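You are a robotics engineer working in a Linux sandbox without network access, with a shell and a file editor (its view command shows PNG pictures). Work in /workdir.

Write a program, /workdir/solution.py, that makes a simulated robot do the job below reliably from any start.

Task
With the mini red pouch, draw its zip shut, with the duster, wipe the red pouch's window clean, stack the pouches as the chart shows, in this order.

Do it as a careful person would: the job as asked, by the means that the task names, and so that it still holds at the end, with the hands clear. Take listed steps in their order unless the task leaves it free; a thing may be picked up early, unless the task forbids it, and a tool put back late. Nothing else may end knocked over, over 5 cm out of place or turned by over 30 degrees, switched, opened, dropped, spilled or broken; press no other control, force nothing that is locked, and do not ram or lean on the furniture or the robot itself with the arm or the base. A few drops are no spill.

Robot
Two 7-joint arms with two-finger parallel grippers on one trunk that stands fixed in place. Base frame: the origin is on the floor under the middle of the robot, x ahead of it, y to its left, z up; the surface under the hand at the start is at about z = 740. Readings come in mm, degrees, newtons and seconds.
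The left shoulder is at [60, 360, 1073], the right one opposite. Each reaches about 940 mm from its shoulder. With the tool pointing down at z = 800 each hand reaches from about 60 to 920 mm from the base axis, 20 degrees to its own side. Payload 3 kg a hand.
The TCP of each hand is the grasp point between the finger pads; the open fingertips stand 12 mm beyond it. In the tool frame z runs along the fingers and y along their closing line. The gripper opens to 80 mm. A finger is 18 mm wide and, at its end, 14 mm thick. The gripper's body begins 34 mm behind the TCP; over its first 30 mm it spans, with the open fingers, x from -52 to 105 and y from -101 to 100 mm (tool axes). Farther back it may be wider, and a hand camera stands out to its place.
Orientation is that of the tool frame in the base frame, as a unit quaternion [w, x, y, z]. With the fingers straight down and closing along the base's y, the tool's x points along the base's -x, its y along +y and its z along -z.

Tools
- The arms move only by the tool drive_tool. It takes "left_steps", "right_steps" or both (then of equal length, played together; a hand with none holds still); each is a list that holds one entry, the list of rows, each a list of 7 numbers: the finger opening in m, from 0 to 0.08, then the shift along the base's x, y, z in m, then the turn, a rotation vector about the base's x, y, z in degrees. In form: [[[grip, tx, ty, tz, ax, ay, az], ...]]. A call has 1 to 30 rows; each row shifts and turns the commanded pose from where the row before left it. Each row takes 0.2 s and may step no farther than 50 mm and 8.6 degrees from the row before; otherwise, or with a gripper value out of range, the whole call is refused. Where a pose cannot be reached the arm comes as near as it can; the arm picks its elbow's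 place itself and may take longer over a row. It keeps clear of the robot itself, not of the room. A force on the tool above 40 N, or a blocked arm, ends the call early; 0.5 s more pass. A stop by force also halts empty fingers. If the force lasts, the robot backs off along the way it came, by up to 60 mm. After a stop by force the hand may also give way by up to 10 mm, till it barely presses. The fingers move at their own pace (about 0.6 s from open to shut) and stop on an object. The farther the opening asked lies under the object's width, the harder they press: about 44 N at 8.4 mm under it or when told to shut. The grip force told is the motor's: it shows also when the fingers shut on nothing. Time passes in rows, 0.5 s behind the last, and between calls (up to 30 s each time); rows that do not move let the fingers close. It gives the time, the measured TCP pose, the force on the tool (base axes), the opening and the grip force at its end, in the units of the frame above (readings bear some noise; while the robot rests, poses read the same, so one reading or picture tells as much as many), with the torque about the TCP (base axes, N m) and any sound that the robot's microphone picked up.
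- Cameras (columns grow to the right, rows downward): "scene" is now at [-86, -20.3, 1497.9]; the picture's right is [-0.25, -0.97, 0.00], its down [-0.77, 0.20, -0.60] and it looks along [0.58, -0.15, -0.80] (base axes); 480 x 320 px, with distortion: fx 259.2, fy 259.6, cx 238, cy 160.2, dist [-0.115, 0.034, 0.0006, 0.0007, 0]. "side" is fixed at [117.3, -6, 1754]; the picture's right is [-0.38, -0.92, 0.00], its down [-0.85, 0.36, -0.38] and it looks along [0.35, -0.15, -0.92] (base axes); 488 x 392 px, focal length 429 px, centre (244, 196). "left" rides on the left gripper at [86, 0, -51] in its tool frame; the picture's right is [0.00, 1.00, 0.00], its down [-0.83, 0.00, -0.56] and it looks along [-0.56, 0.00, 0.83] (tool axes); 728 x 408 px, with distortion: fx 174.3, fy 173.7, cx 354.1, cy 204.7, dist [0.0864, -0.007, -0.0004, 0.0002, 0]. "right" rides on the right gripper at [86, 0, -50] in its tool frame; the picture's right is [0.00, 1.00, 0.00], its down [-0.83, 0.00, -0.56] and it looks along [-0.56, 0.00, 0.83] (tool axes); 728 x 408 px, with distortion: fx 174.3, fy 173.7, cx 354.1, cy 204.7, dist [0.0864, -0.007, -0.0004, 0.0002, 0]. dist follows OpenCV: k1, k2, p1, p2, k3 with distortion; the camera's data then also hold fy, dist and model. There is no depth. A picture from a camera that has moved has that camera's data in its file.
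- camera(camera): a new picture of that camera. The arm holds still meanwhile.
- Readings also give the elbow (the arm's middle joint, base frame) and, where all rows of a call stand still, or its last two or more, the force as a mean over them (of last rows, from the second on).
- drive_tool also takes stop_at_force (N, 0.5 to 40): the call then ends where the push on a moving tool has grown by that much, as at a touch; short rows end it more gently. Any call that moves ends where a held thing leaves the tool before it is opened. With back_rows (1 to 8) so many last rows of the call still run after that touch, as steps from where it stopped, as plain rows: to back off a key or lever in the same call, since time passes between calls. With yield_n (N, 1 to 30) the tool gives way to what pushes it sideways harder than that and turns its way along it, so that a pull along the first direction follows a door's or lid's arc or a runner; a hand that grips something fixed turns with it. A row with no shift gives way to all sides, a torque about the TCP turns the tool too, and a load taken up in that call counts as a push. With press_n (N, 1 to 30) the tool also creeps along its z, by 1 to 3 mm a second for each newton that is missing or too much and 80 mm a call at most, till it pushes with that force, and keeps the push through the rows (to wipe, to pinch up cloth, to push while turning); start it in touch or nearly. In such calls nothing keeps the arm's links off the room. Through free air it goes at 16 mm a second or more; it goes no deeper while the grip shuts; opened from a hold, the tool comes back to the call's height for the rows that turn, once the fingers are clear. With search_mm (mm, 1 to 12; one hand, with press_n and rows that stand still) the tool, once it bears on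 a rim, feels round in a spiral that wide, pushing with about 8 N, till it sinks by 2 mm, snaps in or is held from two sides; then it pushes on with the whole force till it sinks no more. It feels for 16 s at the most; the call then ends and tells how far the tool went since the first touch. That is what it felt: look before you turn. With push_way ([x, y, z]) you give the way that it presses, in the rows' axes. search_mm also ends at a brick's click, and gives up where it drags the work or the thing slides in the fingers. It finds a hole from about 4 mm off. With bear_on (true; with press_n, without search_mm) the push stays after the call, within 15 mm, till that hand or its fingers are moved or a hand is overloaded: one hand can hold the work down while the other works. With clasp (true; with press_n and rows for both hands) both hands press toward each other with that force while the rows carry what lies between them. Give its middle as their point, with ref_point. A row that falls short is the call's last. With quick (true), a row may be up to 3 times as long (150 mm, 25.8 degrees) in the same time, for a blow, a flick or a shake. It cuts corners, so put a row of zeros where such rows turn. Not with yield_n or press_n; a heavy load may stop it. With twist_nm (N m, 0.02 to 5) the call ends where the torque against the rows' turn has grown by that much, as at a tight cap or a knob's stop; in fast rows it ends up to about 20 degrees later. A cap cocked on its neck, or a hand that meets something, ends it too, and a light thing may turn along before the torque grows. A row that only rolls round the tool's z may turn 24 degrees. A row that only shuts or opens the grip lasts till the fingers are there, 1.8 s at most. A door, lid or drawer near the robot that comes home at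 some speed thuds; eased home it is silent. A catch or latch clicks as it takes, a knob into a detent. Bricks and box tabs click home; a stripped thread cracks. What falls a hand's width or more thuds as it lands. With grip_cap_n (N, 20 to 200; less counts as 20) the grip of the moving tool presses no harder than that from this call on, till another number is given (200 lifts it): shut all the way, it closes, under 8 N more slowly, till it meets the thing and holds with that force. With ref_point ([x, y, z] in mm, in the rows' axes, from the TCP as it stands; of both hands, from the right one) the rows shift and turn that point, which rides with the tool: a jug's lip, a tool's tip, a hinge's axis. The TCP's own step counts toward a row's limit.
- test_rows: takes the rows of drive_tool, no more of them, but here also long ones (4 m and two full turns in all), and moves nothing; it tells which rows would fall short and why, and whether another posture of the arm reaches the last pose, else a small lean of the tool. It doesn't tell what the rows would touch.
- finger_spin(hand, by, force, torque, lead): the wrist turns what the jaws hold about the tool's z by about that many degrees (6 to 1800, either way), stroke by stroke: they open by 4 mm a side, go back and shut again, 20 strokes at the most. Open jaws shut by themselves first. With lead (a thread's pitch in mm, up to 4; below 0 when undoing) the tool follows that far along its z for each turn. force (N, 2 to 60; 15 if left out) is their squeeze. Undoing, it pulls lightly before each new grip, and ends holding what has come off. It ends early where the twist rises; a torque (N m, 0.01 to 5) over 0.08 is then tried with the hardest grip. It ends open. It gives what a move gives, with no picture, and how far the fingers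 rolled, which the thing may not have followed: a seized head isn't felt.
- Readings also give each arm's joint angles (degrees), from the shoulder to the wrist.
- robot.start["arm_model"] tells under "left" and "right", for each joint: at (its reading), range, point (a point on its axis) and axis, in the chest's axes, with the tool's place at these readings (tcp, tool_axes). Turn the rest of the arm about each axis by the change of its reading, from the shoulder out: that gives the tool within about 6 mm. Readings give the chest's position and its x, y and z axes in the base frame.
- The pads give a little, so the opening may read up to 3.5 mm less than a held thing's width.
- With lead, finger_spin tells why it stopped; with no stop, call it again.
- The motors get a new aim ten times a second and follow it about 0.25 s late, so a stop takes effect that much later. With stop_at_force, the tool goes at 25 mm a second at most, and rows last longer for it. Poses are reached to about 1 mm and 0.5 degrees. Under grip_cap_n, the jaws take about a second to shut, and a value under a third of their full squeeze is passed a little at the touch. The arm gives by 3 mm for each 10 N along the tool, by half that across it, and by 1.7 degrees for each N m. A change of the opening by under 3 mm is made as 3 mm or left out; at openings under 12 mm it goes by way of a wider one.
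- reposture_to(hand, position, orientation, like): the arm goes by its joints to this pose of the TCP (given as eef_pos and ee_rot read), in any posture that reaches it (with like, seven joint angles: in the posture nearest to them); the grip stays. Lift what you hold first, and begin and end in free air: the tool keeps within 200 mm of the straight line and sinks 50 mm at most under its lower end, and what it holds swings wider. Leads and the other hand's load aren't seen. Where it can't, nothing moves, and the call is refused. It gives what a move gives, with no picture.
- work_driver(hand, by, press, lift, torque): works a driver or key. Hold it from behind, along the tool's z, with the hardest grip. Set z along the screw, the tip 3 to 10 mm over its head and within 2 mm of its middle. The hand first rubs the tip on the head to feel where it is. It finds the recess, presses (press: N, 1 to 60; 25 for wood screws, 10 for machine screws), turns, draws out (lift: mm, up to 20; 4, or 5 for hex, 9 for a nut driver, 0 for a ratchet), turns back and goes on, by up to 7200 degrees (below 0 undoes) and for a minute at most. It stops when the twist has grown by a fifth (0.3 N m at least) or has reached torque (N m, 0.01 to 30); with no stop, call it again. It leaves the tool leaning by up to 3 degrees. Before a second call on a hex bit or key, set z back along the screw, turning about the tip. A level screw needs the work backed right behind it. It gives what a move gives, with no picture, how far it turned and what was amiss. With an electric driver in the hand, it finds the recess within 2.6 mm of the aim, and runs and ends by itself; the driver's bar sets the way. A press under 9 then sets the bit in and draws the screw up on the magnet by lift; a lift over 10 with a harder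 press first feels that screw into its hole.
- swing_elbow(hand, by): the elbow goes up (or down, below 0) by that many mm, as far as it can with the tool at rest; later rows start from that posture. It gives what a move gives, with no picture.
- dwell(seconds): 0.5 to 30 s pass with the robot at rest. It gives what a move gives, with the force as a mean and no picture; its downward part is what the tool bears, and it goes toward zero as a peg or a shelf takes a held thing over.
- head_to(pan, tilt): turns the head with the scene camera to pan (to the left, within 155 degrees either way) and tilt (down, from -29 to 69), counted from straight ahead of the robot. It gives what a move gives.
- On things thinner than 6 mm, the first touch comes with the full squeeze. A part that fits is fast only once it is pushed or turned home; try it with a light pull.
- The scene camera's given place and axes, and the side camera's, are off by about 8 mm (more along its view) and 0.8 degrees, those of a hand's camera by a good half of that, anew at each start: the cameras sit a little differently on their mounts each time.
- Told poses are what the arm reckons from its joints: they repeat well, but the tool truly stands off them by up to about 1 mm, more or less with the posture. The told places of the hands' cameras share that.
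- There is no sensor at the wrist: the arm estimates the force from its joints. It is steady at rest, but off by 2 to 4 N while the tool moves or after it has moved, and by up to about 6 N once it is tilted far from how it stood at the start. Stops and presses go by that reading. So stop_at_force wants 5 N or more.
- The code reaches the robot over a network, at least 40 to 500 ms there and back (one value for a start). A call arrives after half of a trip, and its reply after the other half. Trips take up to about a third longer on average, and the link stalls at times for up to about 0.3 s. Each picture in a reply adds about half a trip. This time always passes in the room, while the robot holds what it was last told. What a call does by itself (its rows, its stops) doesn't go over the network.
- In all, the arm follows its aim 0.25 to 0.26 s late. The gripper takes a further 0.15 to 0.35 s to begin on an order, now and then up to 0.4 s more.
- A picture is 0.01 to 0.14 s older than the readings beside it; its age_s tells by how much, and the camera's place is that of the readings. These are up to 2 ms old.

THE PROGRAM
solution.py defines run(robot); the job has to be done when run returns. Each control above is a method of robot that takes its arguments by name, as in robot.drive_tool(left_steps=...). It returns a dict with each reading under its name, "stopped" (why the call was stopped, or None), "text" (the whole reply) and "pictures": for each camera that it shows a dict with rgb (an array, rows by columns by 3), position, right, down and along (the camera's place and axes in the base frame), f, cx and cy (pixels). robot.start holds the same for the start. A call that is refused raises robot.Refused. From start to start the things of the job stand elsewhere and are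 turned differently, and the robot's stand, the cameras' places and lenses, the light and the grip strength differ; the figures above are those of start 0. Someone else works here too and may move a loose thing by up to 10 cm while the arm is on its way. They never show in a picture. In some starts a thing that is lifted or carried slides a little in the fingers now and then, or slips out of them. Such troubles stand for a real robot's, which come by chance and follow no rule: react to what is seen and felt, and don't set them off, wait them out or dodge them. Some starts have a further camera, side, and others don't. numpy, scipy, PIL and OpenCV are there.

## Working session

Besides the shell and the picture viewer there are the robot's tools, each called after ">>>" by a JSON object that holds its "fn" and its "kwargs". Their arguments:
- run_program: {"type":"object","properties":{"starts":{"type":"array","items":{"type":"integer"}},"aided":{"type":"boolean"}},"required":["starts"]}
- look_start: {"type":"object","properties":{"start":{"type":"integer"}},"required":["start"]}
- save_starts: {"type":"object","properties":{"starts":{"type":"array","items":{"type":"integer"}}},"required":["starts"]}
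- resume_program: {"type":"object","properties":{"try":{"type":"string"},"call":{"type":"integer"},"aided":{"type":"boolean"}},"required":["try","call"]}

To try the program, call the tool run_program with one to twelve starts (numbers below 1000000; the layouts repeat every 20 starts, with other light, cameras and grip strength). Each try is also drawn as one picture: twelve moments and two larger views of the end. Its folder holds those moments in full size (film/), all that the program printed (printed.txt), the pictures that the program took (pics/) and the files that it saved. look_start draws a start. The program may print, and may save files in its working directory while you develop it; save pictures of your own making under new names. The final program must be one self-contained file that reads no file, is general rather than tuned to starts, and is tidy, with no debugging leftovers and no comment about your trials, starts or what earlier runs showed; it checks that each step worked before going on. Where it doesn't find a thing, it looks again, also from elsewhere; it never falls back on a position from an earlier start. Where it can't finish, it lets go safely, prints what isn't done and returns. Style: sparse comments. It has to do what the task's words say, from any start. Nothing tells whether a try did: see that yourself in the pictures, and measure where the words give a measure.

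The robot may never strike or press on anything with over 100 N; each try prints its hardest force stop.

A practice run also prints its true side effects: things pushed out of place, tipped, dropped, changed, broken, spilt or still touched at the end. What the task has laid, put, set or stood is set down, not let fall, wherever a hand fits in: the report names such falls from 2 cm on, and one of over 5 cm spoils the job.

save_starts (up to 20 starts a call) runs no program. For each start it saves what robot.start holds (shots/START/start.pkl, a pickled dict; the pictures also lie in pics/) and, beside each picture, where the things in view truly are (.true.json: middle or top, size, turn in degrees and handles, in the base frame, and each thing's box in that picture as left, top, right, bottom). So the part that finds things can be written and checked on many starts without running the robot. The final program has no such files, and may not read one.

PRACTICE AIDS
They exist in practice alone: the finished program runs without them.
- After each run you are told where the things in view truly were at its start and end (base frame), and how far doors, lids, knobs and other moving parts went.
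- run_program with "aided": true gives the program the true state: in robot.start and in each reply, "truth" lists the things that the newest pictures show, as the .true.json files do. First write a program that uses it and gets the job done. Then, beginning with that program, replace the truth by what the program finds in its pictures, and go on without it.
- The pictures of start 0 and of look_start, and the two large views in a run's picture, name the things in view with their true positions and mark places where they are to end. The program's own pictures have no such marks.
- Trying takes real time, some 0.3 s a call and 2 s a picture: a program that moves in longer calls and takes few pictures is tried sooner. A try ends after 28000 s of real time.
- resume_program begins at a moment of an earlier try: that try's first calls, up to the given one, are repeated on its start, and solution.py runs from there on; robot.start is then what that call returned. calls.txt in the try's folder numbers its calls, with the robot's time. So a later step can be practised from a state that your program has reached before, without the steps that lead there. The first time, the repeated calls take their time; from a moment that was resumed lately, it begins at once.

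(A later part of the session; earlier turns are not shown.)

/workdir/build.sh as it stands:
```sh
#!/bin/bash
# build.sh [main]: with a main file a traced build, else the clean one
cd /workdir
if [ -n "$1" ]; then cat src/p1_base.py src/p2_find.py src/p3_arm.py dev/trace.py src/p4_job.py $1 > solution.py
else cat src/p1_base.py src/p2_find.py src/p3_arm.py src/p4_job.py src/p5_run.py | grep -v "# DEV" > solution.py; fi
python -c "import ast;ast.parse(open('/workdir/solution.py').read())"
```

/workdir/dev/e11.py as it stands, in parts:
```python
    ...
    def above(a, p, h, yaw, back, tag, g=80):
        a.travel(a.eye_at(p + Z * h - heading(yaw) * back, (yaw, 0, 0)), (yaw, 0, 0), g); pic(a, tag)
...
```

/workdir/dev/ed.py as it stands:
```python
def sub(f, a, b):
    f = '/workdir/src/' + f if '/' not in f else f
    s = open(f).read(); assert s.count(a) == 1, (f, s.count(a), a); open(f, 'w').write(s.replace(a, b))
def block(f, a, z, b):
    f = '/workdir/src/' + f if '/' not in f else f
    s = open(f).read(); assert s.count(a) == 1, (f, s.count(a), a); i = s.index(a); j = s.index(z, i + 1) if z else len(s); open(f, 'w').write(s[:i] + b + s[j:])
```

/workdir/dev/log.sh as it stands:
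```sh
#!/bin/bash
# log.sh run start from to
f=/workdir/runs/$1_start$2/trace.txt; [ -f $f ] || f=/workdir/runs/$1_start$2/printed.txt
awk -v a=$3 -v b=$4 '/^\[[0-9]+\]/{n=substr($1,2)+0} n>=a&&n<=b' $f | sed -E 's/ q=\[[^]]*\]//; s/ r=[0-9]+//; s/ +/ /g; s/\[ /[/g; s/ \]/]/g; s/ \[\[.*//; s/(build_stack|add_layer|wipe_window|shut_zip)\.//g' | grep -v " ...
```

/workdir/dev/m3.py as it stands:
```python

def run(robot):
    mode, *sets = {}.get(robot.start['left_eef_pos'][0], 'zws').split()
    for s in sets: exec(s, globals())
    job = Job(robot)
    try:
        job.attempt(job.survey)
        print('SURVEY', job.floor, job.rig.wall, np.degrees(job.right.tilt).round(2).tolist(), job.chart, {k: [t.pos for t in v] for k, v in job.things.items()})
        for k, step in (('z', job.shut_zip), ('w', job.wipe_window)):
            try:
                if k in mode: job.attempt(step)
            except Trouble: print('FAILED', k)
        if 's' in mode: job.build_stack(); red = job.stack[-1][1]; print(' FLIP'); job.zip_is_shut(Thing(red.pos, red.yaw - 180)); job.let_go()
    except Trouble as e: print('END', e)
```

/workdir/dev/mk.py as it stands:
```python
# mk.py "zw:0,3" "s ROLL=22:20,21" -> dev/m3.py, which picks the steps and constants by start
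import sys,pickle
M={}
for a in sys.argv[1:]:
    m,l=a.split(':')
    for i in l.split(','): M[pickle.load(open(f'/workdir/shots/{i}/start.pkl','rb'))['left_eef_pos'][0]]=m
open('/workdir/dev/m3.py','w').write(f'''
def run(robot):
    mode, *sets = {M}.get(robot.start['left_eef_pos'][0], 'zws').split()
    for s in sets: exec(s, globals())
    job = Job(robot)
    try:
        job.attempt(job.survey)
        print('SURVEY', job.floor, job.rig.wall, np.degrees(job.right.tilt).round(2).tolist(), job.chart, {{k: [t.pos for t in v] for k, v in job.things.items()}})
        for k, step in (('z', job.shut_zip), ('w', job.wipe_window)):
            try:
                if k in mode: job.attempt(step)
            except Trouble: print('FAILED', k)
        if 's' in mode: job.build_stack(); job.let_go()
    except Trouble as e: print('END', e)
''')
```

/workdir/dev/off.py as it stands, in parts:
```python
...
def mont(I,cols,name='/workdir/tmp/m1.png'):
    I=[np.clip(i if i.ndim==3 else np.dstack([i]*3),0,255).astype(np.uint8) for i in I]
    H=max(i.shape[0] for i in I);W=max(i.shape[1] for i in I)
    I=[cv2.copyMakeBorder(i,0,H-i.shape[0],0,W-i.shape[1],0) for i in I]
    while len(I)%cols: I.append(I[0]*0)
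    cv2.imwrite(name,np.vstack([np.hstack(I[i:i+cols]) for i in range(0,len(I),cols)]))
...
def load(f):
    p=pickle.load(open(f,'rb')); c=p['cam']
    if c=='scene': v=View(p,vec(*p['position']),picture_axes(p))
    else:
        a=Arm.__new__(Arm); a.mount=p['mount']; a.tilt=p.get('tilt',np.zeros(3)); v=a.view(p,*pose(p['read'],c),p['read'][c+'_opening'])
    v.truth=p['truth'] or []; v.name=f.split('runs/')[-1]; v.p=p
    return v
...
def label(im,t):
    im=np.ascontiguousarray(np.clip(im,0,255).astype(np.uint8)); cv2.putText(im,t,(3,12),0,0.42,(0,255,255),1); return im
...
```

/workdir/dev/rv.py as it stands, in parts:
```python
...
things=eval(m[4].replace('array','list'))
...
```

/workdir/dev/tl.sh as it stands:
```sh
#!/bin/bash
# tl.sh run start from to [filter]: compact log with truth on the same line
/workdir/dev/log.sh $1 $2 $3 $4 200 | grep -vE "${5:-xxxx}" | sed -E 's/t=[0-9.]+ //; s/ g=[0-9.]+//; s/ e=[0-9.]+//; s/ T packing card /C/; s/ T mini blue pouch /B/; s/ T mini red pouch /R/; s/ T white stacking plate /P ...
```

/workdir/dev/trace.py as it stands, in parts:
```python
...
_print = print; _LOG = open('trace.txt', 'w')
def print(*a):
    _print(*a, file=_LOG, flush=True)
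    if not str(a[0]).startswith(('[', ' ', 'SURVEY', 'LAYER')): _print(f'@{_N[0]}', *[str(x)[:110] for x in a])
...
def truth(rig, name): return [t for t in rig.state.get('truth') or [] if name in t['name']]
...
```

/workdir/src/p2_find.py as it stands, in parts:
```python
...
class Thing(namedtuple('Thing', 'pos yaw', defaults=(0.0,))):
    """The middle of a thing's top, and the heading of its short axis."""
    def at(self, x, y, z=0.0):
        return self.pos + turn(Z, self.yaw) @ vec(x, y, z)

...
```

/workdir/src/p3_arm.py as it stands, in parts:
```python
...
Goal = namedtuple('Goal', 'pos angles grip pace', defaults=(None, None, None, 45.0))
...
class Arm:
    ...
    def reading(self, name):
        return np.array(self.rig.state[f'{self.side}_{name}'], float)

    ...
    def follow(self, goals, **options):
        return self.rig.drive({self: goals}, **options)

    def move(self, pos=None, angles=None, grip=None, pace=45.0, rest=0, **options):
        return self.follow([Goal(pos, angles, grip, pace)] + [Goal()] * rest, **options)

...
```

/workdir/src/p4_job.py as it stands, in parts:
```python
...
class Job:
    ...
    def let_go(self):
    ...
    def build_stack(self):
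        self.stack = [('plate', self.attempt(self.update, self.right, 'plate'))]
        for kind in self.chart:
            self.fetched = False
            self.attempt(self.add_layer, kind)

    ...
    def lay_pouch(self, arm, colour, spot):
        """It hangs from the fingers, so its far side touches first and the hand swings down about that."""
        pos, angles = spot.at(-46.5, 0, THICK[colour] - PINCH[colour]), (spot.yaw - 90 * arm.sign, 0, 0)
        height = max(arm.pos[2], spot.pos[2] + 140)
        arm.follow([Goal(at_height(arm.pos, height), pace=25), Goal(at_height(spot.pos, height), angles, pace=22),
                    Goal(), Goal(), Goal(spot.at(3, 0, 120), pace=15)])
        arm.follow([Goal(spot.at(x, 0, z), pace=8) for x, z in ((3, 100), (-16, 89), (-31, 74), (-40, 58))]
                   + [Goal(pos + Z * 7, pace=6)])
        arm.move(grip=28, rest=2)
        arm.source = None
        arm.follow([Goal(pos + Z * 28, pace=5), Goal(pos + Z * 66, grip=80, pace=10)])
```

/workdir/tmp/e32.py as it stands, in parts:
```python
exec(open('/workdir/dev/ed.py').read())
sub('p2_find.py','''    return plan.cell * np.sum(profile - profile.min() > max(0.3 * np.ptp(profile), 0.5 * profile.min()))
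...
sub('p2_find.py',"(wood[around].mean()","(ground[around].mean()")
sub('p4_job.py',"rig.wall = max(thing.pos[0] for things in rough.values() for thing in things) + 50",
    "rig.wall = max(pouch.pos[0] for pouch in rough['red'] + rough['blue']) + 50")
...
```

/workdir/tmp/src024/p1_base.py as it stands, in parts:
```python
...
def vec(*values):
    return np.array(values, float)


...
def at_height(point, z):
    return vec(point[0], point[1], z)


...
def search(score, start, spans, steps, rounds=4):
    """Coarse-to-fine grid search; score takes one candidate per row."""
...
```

>>> {"fn": "resume_program", "kwargs": {"try": "036_start25", "call": 227, "aided": true}}

```text
start 25: the program ran to its end; ended at 566 s after 20 calls; force stops 0; side effects: none; picture: runs/040_start25/film.png
truly, at the start (base frame, mm): mini red pouch middle [467.0, -42.0, 768.0]; duster middle [470.0, -270.0, 751.0], its own corners [[519.0, -322.0, 750.0], [520.0, -218.0, 750.0], [421.0, -218.0, 750.0], [420.0, -322.0, 750.0]], 100% lying open; packing card middle [625.0, -294.0, 804.0], turned 0.0 degrees; packing card middle [625.0, -330.0, 804.0], turned 0.0 degrees; packing card middle [625.0, -366.0, 804.0], turned 0.0 degrees; packing card middle [625.0, -402.0, 804.0], turned 0.0 degrees; mini blue pouch middle [480.0, 228.0, 761.0]; mini blue pouch middle [645.0, 253.0, 761.0]; mini blue pouch middle [645.0, 66.0, 761.0]; white stacking plate middle [640.0, -145.0, 753.0], turned -90.0 degrees; pouch batch board middle [555.0, -40.0, 755.0], turned -90.0 degrees
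truly, at the end (base frame, mm): mini red pouch middle [479.0, -11.0, 767.0]; duster middle [471.0, -274.0, 759.0], its own corners [[497.0, -311.0, 750.0], [518.0, -253.0, 750.0], [436.0, -266.0, 760.0], [446.0, -307.0, 750.0]], 46% lying open; packing card middle [625.0, -295.0, 804.0], turned 0.0 degrees; packing card middle [638.0, -144.0, 784.0], turned 90.0 degrees; packing card middle [638.0, -142.0, 758.0], turned 91.0 degrees; packing card middle [640.0, -146.0, 814.0], turned 90.0 degrees; mini blue pouch middle [601.0, 168.0, 761.0]; mini blue pouch middle [639.0, -148.0, 797.0]; mini blue pouch middle [641.0, -145.0, 771.0]; white stacking plate middle [640.0, -145.0, 753.0], turned -90.0 degrees; pouch batch board middle [555.0, -40.0, 755.0], turned -90.0 degrees; door lever middle [822.0, 611.0, 1021.0], turned to -0.0 degrees (shut 0.0, open 40.0)
truly, parts that move: door lever turns from 0 (shut) to 40 (open) degrees: -0 at the start, -0 to -0 on the way, -0 at the end
```

```bash
cd /workdir && dev/tl.sh 040 25 2 30 | cut -c1-200 | grep "|C"; cat > /tmp/c.py <<'EOF'
import sys
exec(open('/workdir/dev/off.py').read())
I=[]
for f in sorted(glob.glob(f'/workdir/runs/{sys.argv[1]}/*.pkl')):
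    v=load(f); I.append(label(cv2.resize(255*(v.rgb[20:260,154:554,::-1][::-1,::-1]/255)**0.6,None,fx=1.6,fy=1.6,interpolation=cv2.INTER_CUBIC),f.split('/')[-1][:3]))
mont(I,2)
EOF
python /tmp/c.py 040_start25
```

```text
[2] main r [642.8 -144.2 951.7] a=[90 0 0] o=3.1 |C[638,-144,784] 90 3  |C[640,-146,814] 90 12  |B[656,-144,899] 952 |B[639,-148,797] 811
```

View /workdir/tmp/m1.png

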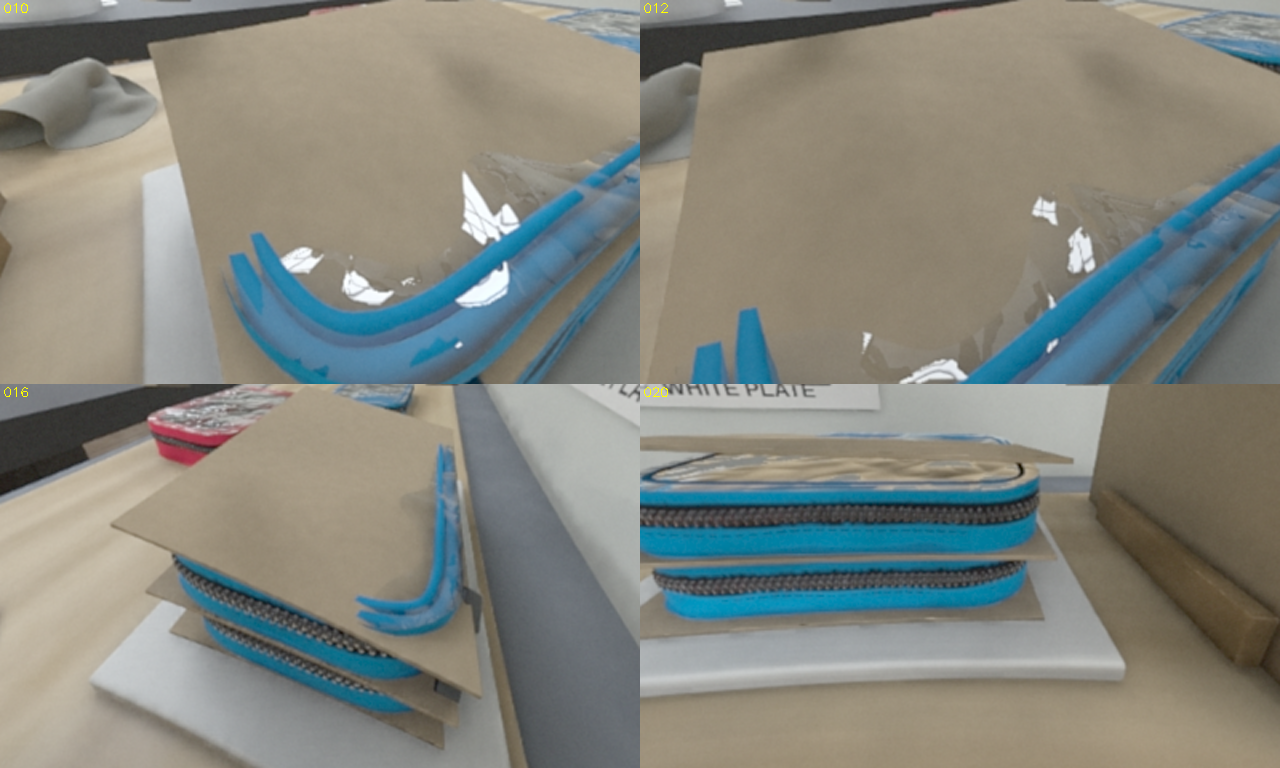

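```bash
cd /workdir && head -1 runs/040_start25/trace.txt | cut -c1-40; python - <<'EOF'
import re,glob,collections,numpy as np
D=collections.defaultdict(list)
for f in sorted(glob.glob('runs/0[123]*/trace.txt')):
    p=None
    for l in open(f):
        if l.startswith('['):
            m=re.search(r'(take|lay)_pouch r \[(.*?)\] a=\[ *(\d+).* o=(\S+)',l); p=np.array(m[2].split(),float) if m and abs(int(m[3])-90)<4 and 1<float(m[4])<6 else None
        m=re.search(r'T mini (\w+) pouch (\[.*?\]) +\S+ (\[\[.*\]\])',l)
        if m and p is not None:
            c=np.array(eval(m[2]))-p; k=np.array(eval(m[3]))[:,0]-p[0]
            if c[2]<-35 and c[2]>-70 and abs(c[1])<20: D[m[1]].append((c[0],c[2],*np.sort(k)))
for k,v in D.items(): print(k,len(v)); print(np.percentile(v,[0,10,50,90,100],axis=0).round())
EOF
```

```text
[1] t=528.3 r=41 main r [ 592.7 -144.6  
blue 244
[[ 12. -69. -24. -19.  40.  46.]
 [ 13. -53. -23. -17.  42.  49.]
 [ 14. -52. -22. -16.  43.  50.]
 [ 47. -51.  -1.   4.  93.  99.]
 [ 84. -39.  28.  52. 117. 141.]]
red 38
[[  3. -62. -32. -28.  29.  34.]
 [  5. -55. -24. -19.  30.  35.]
 [  8. -51. -22. -18.  36.  42.]
 [ 10. -50. -21. -17.  38.  44.]
 [ 22. -46. -14.  -7.  65.  66.]]
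```

```bash
cd /workdir && cat > /tmp/body.py <<'EOF'

def main(job):
    arm = job.right; spot = Thing(vec(639.4, -144.3, 812), 0.25)
    arm.pos, arm.angles = spot.at(3, 0, 120), vec(90.25, 0, 0)
    arm.move(spot.at(3, 0, 140), pace=10)
    def top(n): return max([t for t in truth(job.rig, n) if t['centre'][1] > -250], key=lambda t: t['centre'][2])
    for path in (((20, 135), (20, 101), (-6, 92), (-28, 75), (-43, 53), (-49, 36), (-49, 26)),
                 ((12, 135), (12, 101), (-14, 92), (-36, 75), (-50, 53), (-54, 36), (-48, 26)),
                 ((3, 135), (3, 101), (-23, 92), (-45, 75), (-59, 53), (-60, 36), (-48, 26)),
                 ((26, 135), (26, 101), (0, 92), (-22, 75), (-38, 53), (-46, 36), (-47, 26))):
        out = []
        for x, z in path:
            arm.follow([Goal(spot.at(x, 0, z), pace=8)])
            c, b = top('card'), top('blue')
            out.append(f"{c['centre'][0] - 639:.0f}/{c['tilt']}/{np.sort([k[0] for k in b['corners']])[2:].mean() - 639:.0f}")
        arm.follow([Goal(spot.at(x, 0, z), pace=8) for x, z in path[::-1]])
        _print(path[0], ' '.join(out), 'middle', b['centre'][0] - 639, 'after', top('card')['tilt'])
EOF
python dev/rv.py 036_start25 227 /tmp/body.py
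```

```text
(no output)
```

>>> {"fn": "resume_program", "kwargs": {"try": "036_start25", "call": 227, "aided": true}}

```text
start 25: the program ran to its end; ended at 589 s after 33 calls; force stops 0; side effects: batch teal is still touched; picture: runs/041_start25/film.png
truly, at the start (base frame, mm): mini red pouch middle [467.0, -42.0, 768.0]; duster middle [470.0, -270.0, 751.0], its own corners [[519.0, -322.0, 750.0], [520.0, -218.0, 750.0], [421.0, -218.0, 750.0], [420.0, -322.0, 750.0]], 100% lying open; packing card middle [625.0, -294.0, 804.0], turned 0.0 degrees; packing card middle [625.0, -330.0, 804.0], turned 0.0 degrees; packing card middle [625.0, -366.0, 804.0], turned 0.0 degrees; packing card middle [625.0, -402.0, 804.0], turned 0.0 degrees; mini blue pouch middle [480.0, 228.0, 761.0]; mini blue pouch middle [645.0, 253.0, 761.0]; mini blue pouch middle [645.0, 66.0, 761.0]; white stacking plate middle [640.0, -145.0, 753.0], turned -90.0 degrees; pouch batch board middle [555.0, -40.0, 755.0], turned -90.0 degrees
truly, at the end (base frame, mm): mini red pouch middle [479.0, -11.0, 767.0]; duster middle [471.0, -274.0, 759.0], its own corners [[497.0, -311.0, 750.0], [518.0, -253.0, 750.0], [436.0, -266.0, 760.0], [446.0, -307.0, 750.0]], 46% lying open; packing card middle [625.0, -295.0, 804.0], turned 0.0 degrees; packing card middle [638.0, -145.0, 784.0], turned 90.0 degrees; packing card middle [638.0, -142.0, 758.0], turned 91.0 degrees; packing card middle [641.0, -146.0, 813.0], turned 90.0 degrees; mini blue pouch middle [678.0, -144.0, 894.0]; mini blue pouch middle [637.0, -147.0, 797.0]; mini blue pouch middle [641.0, -145.0, 771.0]; white stacking plate middle [640.0, -145.0, 753.0], turned -90.0 degrees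; pouch batch board middle [555.0, -40.0, 755.0], turned -90.0 degrees; door lever middle [822.0, 611.0, 1021.0], turned to -0.0 degrees (shut 0.0, open 40.0)
truly, parts that move: door lever turns from 0 (shut) to 40 (open) degrees: -0 at the start, -0 to -0 on the way, -0 at the end
(20, 135) -1/3/71 -1/3/66 -1/3/56 -1/6/50 -1/6/46 -2/3/45 -1/2/46 middle -10.0 after 6
(12, 135) 0/6/58 0/8/64 0/10/54 0/8/46 0/7/42 0/3/42 1/2/47 middle -9.0 after 11
(3, 135) 2/11/50 2/11/58 2/11/42 1/7/37 1/6/34 1/3/36 1/3/48 middle -9.0 after 11
(26, 135) 2/11/72 2/11/72 2/11/58 2/10/54 1/8/50 0/3/48 1/2/48 middle -8.0 after 11
```

```bash
cd /workdir && dev/tl.sh 036 20 226 243 | cut -c1-230; cat > /tmp/body.py <<'EOF'

def main(job):
    arm = job.right; spot = Thing(arm.pos - vec(3, 0, 120), arm.angles[0] - 90)
    arm.move(spot.at(3, 0, 140), pace=10)
    def top(n): return max([t for t in truth(job.rig, n)], key=lambda t: t['centre'][2])
    for path in (((32, 135), (32, 102), (2, 97), (-24, 80), (-42, 58), (-46.5, 43)),
                 ((20, 135), (20, 101), (-6, 92), (-28, 75), (-43, 53), (-46.5, 43)),
                 ((3, 135), (3, 100), (-16, 89), (-31, 74), (-40, 58), (-46.5, 43))):
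        out = []
        for x, z in path:
            arm.follow([Goal(spot.at(x, 0, z), pace=8)])
            c, b = top('card'), top('red')
            out.append(f"{c['centre'][0] - spot.pos[0]:.0f}/{c['tilt']}/{np.sort([k[0] for k in b['corners']])[2:].mean() - spot.pos[0]:.0f}/{arm.reading('contact_force')[2]}")
        arm.follow([Goal(spot.at(x, 0, z), pace=8) for x, z in path[::-1]])
        _print(path[0], ' '.join(out), 'middle', round(b['centre'][0] - spot.pos[0]), 'after', top('card')['tilt'])
EOF
```

```text
[226] square_up r [445.1 -240.1 875.5] a=[0 0 0] o=49.9
[227] square_up r [469.3 -239.9 875.7] a=[0 0 0] o=49.9 |C[537,-244,834] 90 2  |C[540,-241,808] 90 2 
[228] locate.rise r [469. -239.9 906.3] a=[0 0 0] o=49.9 |C[537,-244,834] 90 1 
[229] locate.swing r [586.5 -236.7 1007.5] a=[0 0 0] o=49.9
[230] locate r [586.9 -236.7 1008.] a=[0 0 0] o=79.9 | >> find card [538.8 -240.3 838.8] yaw 0 q=0.78 (guess [539.2 -240.2 838.8] 0) |LAYER again [-0.4 -0.1] 0
[232] update.locate.swing r [371.6 -83.8 914.5] a=[90 0 0] o=79.9 | >> find red [376.4 -112. 785.3] yaw -8.8 q=0.85 (guess [374.9 -111.6 785.3] -9)
[234] take_pouch r [333.1 -105.2 785.6] a=[81 0 0] o=33.8
[235] take_pouch r [333. -104.9 785.5] a=[81 0 0] o=2.9 |R[370,-111,766] 786
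[236] take_pouch r [352.2 -108.3 935.] a=[81 0 0] o=2.9 |R[357,-111,880] 936
[237] lay_pouch r [542.4 -240.3 958.5] a=[90 0 0] o=2.9 |R[547,-242,903] 959
[238] lay_pouch r [493. -240.3 881.9] a=[90 0 0] o=2.9 |R[529,-240,856] 882 |C[538,-243,833] 90 3 
[239] lay_pouch r [493.1 -240.3 882.1] a=[90 0 0] o=27.8 |R[535,-240,853] 872
[240] lay_pouch r [493.2 -240.7 941.3] a=[90 0 0] o=79.7
[241] locate.swing r [587.1 -236.9 1003.8] a=[0 0 0] o=79.7 | >> find red [535.7 -239.3 874.8] yaw -1.5 q=0.64 (guess [539.5 -240.4 874.8] 0) |LAYER red [-3.9 1.1] -1.5 | FLIP
[243] zip_is_shut.swing r [520.8 -204.6 945.1] a=[-32 28 0] o=79.7
```

```bash
cd /workdir && python dev/rv.py 036_start20 237 /tmp/body.py
```

```text
(no output)
```

>>> {"fn": "resume_program", "kwargs": {"try": "036_start20", "call": 237, "aided": true}}

```text
start 20: the program ran to its end; ended at 552 s after 22 calls; force stops 0; side effects: batch red is still touched; picture: runs/042_start20/film.png
truly, at the start (base frame, mm): mini red pouch middle [367.0, -142.0, 768.0]; duster middle [370.0, -370.0, 751.0], its own corners [[419.0, -422.0, 750.0], [420.0, -317.0, 750.0], [321.0, -318.0, 750.0], [320.0, -422.0, 750.0]], 100% lying open; packing card middle [525.0, -394.0, 804.0], turned 0.0 degrees; packing card middle [525.0, -430.0, 804.0], turned 0.0 degrees; packing card middle [525.0, -466.0, 804.0], turned 0.0 degrees; packing card middle [525.0, -502.0, 804.0], turned 0.0 degrees; mini blue pouch middle [380.0, 128.0, 761.0]; mini blue pouch middle [545.0, 153.0, 761.0]; mini blue pouch middle [545.0, -34.0, 761.0]; white stacking plate middle [540.0, -245.0, 753.0], turned -90.0 degrees; pouch batch board middle [455.0, -140.0, 755.0], turned -90.0 degrees
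truly, at the end (base frame, mm): mini red pouch middle [546.0, -240.0, 918.0]; duster middle [375.0, -374.0, 755.0], its own corners [[407.0, -432.0, 754.0], [424.0, -329.0, 755.0], [341.0, -332.0, 760.0], [343.0, -396.0, 750.0]], 78% lying open; packing card middle [537.0, -243.0, 835.0], turned 91.0 degrees; packing card middle [543.0, -241.0, 783.0], turned 90.0 degrees; packing card middle [517.0, -243.0, 758.0], turned 89.0 degrees; packing card middle [543.0, -242.0, 808.0], turned 90.0 degrees; mini blue pouch middle [543.0, -243.0, 822.0]; mini blue pouch middle [543.0, -245.0, 796.0]; mini blue pouch middle [545.0, -245.0, 771.0]; white stacking plate middle [540.0, -245.0, 753.0], turned -90.0 degrees; pouch batch board middle [455.0, -140.0, 755.0], turned -90.0 degrees; door lever middle [722.0, 512.0, 1021.0], turned to -0.0 degrees (shut 0.0, open 40.0); door middle [722.0, 800.0, 999.0], turned to 0.0 degrees (shut 0.0, open 100.0)
truly, parts that move: door lever turns from 0 (shut) to 40 (open) degrees: -0 at the start, -0 to -0 on the way, -0 at the end; door turns from 0 (shut) to 100 (open) degrees: 0 at the start, 0 to 0 on the way, 0 at the end
(32, 135) -2/3/63/0.0 -2/5/65/0.9 -2/5/60/2.1 -2/4/49/0.8 -3/3/37/1.1 -3/2/35/1.4 middle -10 after 3
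(20, 135) -3/3/53/-0.9 -2/4/53/1.0 -1/5/55/1.0 -2/6/47/-0.4 -1/6/37/1.4 -2/4/35/1.6 middle -10 after 3
(3, 135) -3/3/36/-0.3 -2/3/36/1.7 -2/3/51/0.7 -1/4/45/0.5 -0/5/38/0.9 -1/3/34/1.6 middle -10 after 3
```

```bash
cd /workdir && awk '/^\[/{c=$1" "$2} /packing card \[[0-9]+, -?[0-9]+, 75[0-9]\]/{print c,$0}' runs/042_start20/trace.txt | sed -E 's/ +/ /g'; echo; dev/tl.sh 036 20 100 128 | cut -c1-170 | grep -E "lay_card|centre_card|LAYER"
```

```text
[1] t=513.9 T packing card [517, -243, 758] 89.0 0 

[124] lay_card r [532.3 -240.5 834.6] a=[90 0 30] o=1.7 |C[547,-243,807] 90 60 
[125] lay_card r [532.3 -240.3 834.6] a=[90 0 30] o=79.7 |C[535,-243,790] 90 36 
[126] lay_card r [498.4 -240.1 783.6] a=[90 0 16] o=79.7 |C[539,-243,758] 90 0 
```

```bash
cd /workdir && cat > /tmp/e.py <<'EOF'
exec(open('/workdir/dev/ed.py').read())
block('p4_job.py', "        height = max(arm.pos[2], spot.pos[2] + 140)", "        arm.move(grip=28, rest=2)\n        arm.source = None", '''        above = at_height(spot.at(18, 0), max(arm.pos[2], spot.pos[2] + 140))
        arm.follow([Goal(at_height(arm.pos, above[2]), pace=25), Goal(above, angles, pace=22), Goal(), Goal(),
                    Goal(spot.at(18, 0, 120), pace=15)])
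        arm.follow([Goal(spot.at(x, 0, z), pace=8) for x, z in ((18, 100), (18, 100), (-7, 92), (-28, 75), (-42, 55))]
                   + [Goal(pos + Z * 7, pace=6)])
''')
sub('p4_job.py', "((18, 100), (18, 100), (-7", "((18, 101), (17, 100), (-7")
EOF
python /tmp/e.py; cat > /tmp/body.py <<'EOF'

def main(job):
    job.things['blue'][0] = Thing(vec(560, 330, 773.4))
    job.build_stack(); job.let_go()
EOF
python dev/rv.py 036_start34 45 /tmp/body.py
```

```text
(no output)
```

>>> {"fn": "resume_program", "kwargs": {"try": "036_start34", "call": 45, "aided": true}}

```text
start 34: the program ran to its end; ended at 412 s after 175 calls; force stops 0; side effects: none; picture: runs/043_start34/film.png
truly, at the start (base frame, mm): mini red pouch middle [417.0, -142.0, 768.0]; duster middle [420.0, -370.0, 751.0], its own corners [[469.0, -422.0, 750.0], [470.0, -317.0, 750.0], [371.0, -318.0, 750.0], [370.0, -422.0, 750.0]], 100% lying open; packing card middle [575.0, -394.0, 804.0], turned 0.0 degrees; packing card middle [575.0, -430.0, 804.0], turned 0.0 degrees; packing card middle [575.0, -466.0, 804.0], turned 0.0 degrees; packing card middle [575.0, -502.0, 804.0], turned 0.0 degrees; mini blue pouch middle [430.0, 128.0, 761.0]; mini blue pouch middle [595.0, 153.0, 761.0]; mini blue pouch middle [595.0, -34.0, 761.0]; white stacking plate middle [590.0, -245.0, 753.0], turned -90.0 degrees; pouch batch board middle [505.0, -140.0, 755.0], turned -90.0 degrees
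truly, at the end (base frame, mm): mini red pouch middle [576.0, -306.0, 854.0]; duster middle [406.0, -420.0, 750.0], its own corners [[453.0, -474.0, 750.0], [457.0, -367.0, 750.0], [358.0, -365.0, 750.0], [354.0, -472.0, 750.0]], 100% lying open; packing card middle [579.0, -303.0, 783.0], turned 89.0 degrees; packing card middle [576.0, -301.0, 758.0], turned 90.0 degrees; packing card middle [573.0, -306.0, 834.0], turned 88.0 degrees; packing card middle [575.0, -307.0, 808.0], turned 89.0 degrees; mini blue pouch middle [577.0, -304.0, 796.0]; mini blue pouch middle [579.0, -304.0, 771.0]; mini blue pouch middle [574.0, -307.0, 822.0]; white stacking plate middle [577.0, -302.0, 753.0], turned -90.0 degrees; door lever middle [772.0, 512.0, 1021.0], turned to -0.0 degrees (shut 0.0, open 40.0); door middle [772.0, 800.0, 999.0], turned to 0.0 degrees (shut 0.0, open 100.0)
truly, parts that move: door lever turns from 0 (shut) to 40 (open) degrees: -0 at the start, -0 to -0 on the way, -0 at the end; door turns from 0 (shut) to 100 (open) degrees: 0 at the start, 0 to 0 on the way, 0 at the end
@121 add_layer: the blue thing was not found
```

```bash
cd /workdir && grep LAYER runs/043_start34/trace.txt | tr '\n' ';' | sed 's/LAYER //g; s/  */ /g'; echo; python dev/mk.py; ./build.sh dev/m3.py; for s in 0 2 4; do python dev/mock.py $s 2>&1 | grep -E 'mock time|Error|line |END|FAILED|!!' | sort | uniq -c | sort -rn | head -4 | cut -c1-150; done; ./build.sh; awk 'length>120{print FILENAME": "FNR}' solution.py; python -m pyflakes solution.py 2>&1 | head; wc -l solution.py; grep -nE "print|SLID|DEV" solution.py; cp solution.py tmp/solution_044.py; rm -rf tmp/src044; cp -r src tmp/src044
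```

```text
card [-11.5 -0.5] 0.0;again [-1.1 -1.1] 0.2;blue [ 0.8 -2.2] -1.5;card [-20. -1.3] -0.8;again [ 0. -1.1] 0.0;blue [-1.9 -1.1] -0.5;card [-21.8 -8.3] -1.5;again [-0.3 -7. ] -0.2;blue [-3.9 -0.4] -1.0;card [-20. -5.2] -1.8;again [-2.6 -4.3] 0.0;red [ 0.4 -1.5] 1.0;
      2    !! ['right body z 764'] [382. -42. 772.] [ 412. -161.  788.]
      2    !! ['right body z 764'] [382. -42. 772.] [ 404. -161.  788.]
      2    !! ['right body z 764'] [382. -42. 772.] [ 397. -161.  788.]
      2    !! ['right body z 764'] [382. -42. 772.] [ 389. -161.  788.]
      2    !! ['right body z 767'] [553. -58. 772.] [ 583. -147.  786.]
      2    !! ['right body z 767'] [553. -58. 772.] [ 575. -147.  786.]
      2    !! ['right body z 767'] [553. -58. 772.] [ 568. -147.  786.]
      2    !! ['right body z 767'] [553. -58. 772.] [ 560. -147.  786.]
      2    !! ['right body z 767'] [602.   1. 772.] [633. -88. 786.]
      2    !! ['right body z 767'] [602.   1. 772.] [625. -88. 786.]
      2    !! ['right body z 767'] [602.   1. 772.] [618. -88. 786.]
      2    !! ['right body z 767'] [602.   1. 772.] [610. -88. 786.]
python3.13: No module named pyflakes
1144 solution.py
625:                print(f'{step.__name__}: {trouble}')
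643:                print(f'clearing the {arm.side} hand: {trouble}')
1142:        print('Not done:', ', '.join(undone))
```

```bash
cd /workdir && for s in 0 2 4; do python dev/mock.py $s 2>&1 | grep -vE 'body z' | cut -c1-150 | tail -3; done
```

```text
mock time 504.39999999998696 pictures 40
mock time 556.0999999999938 pictures 43
mock time 546.2999999999915 pictures 43
```

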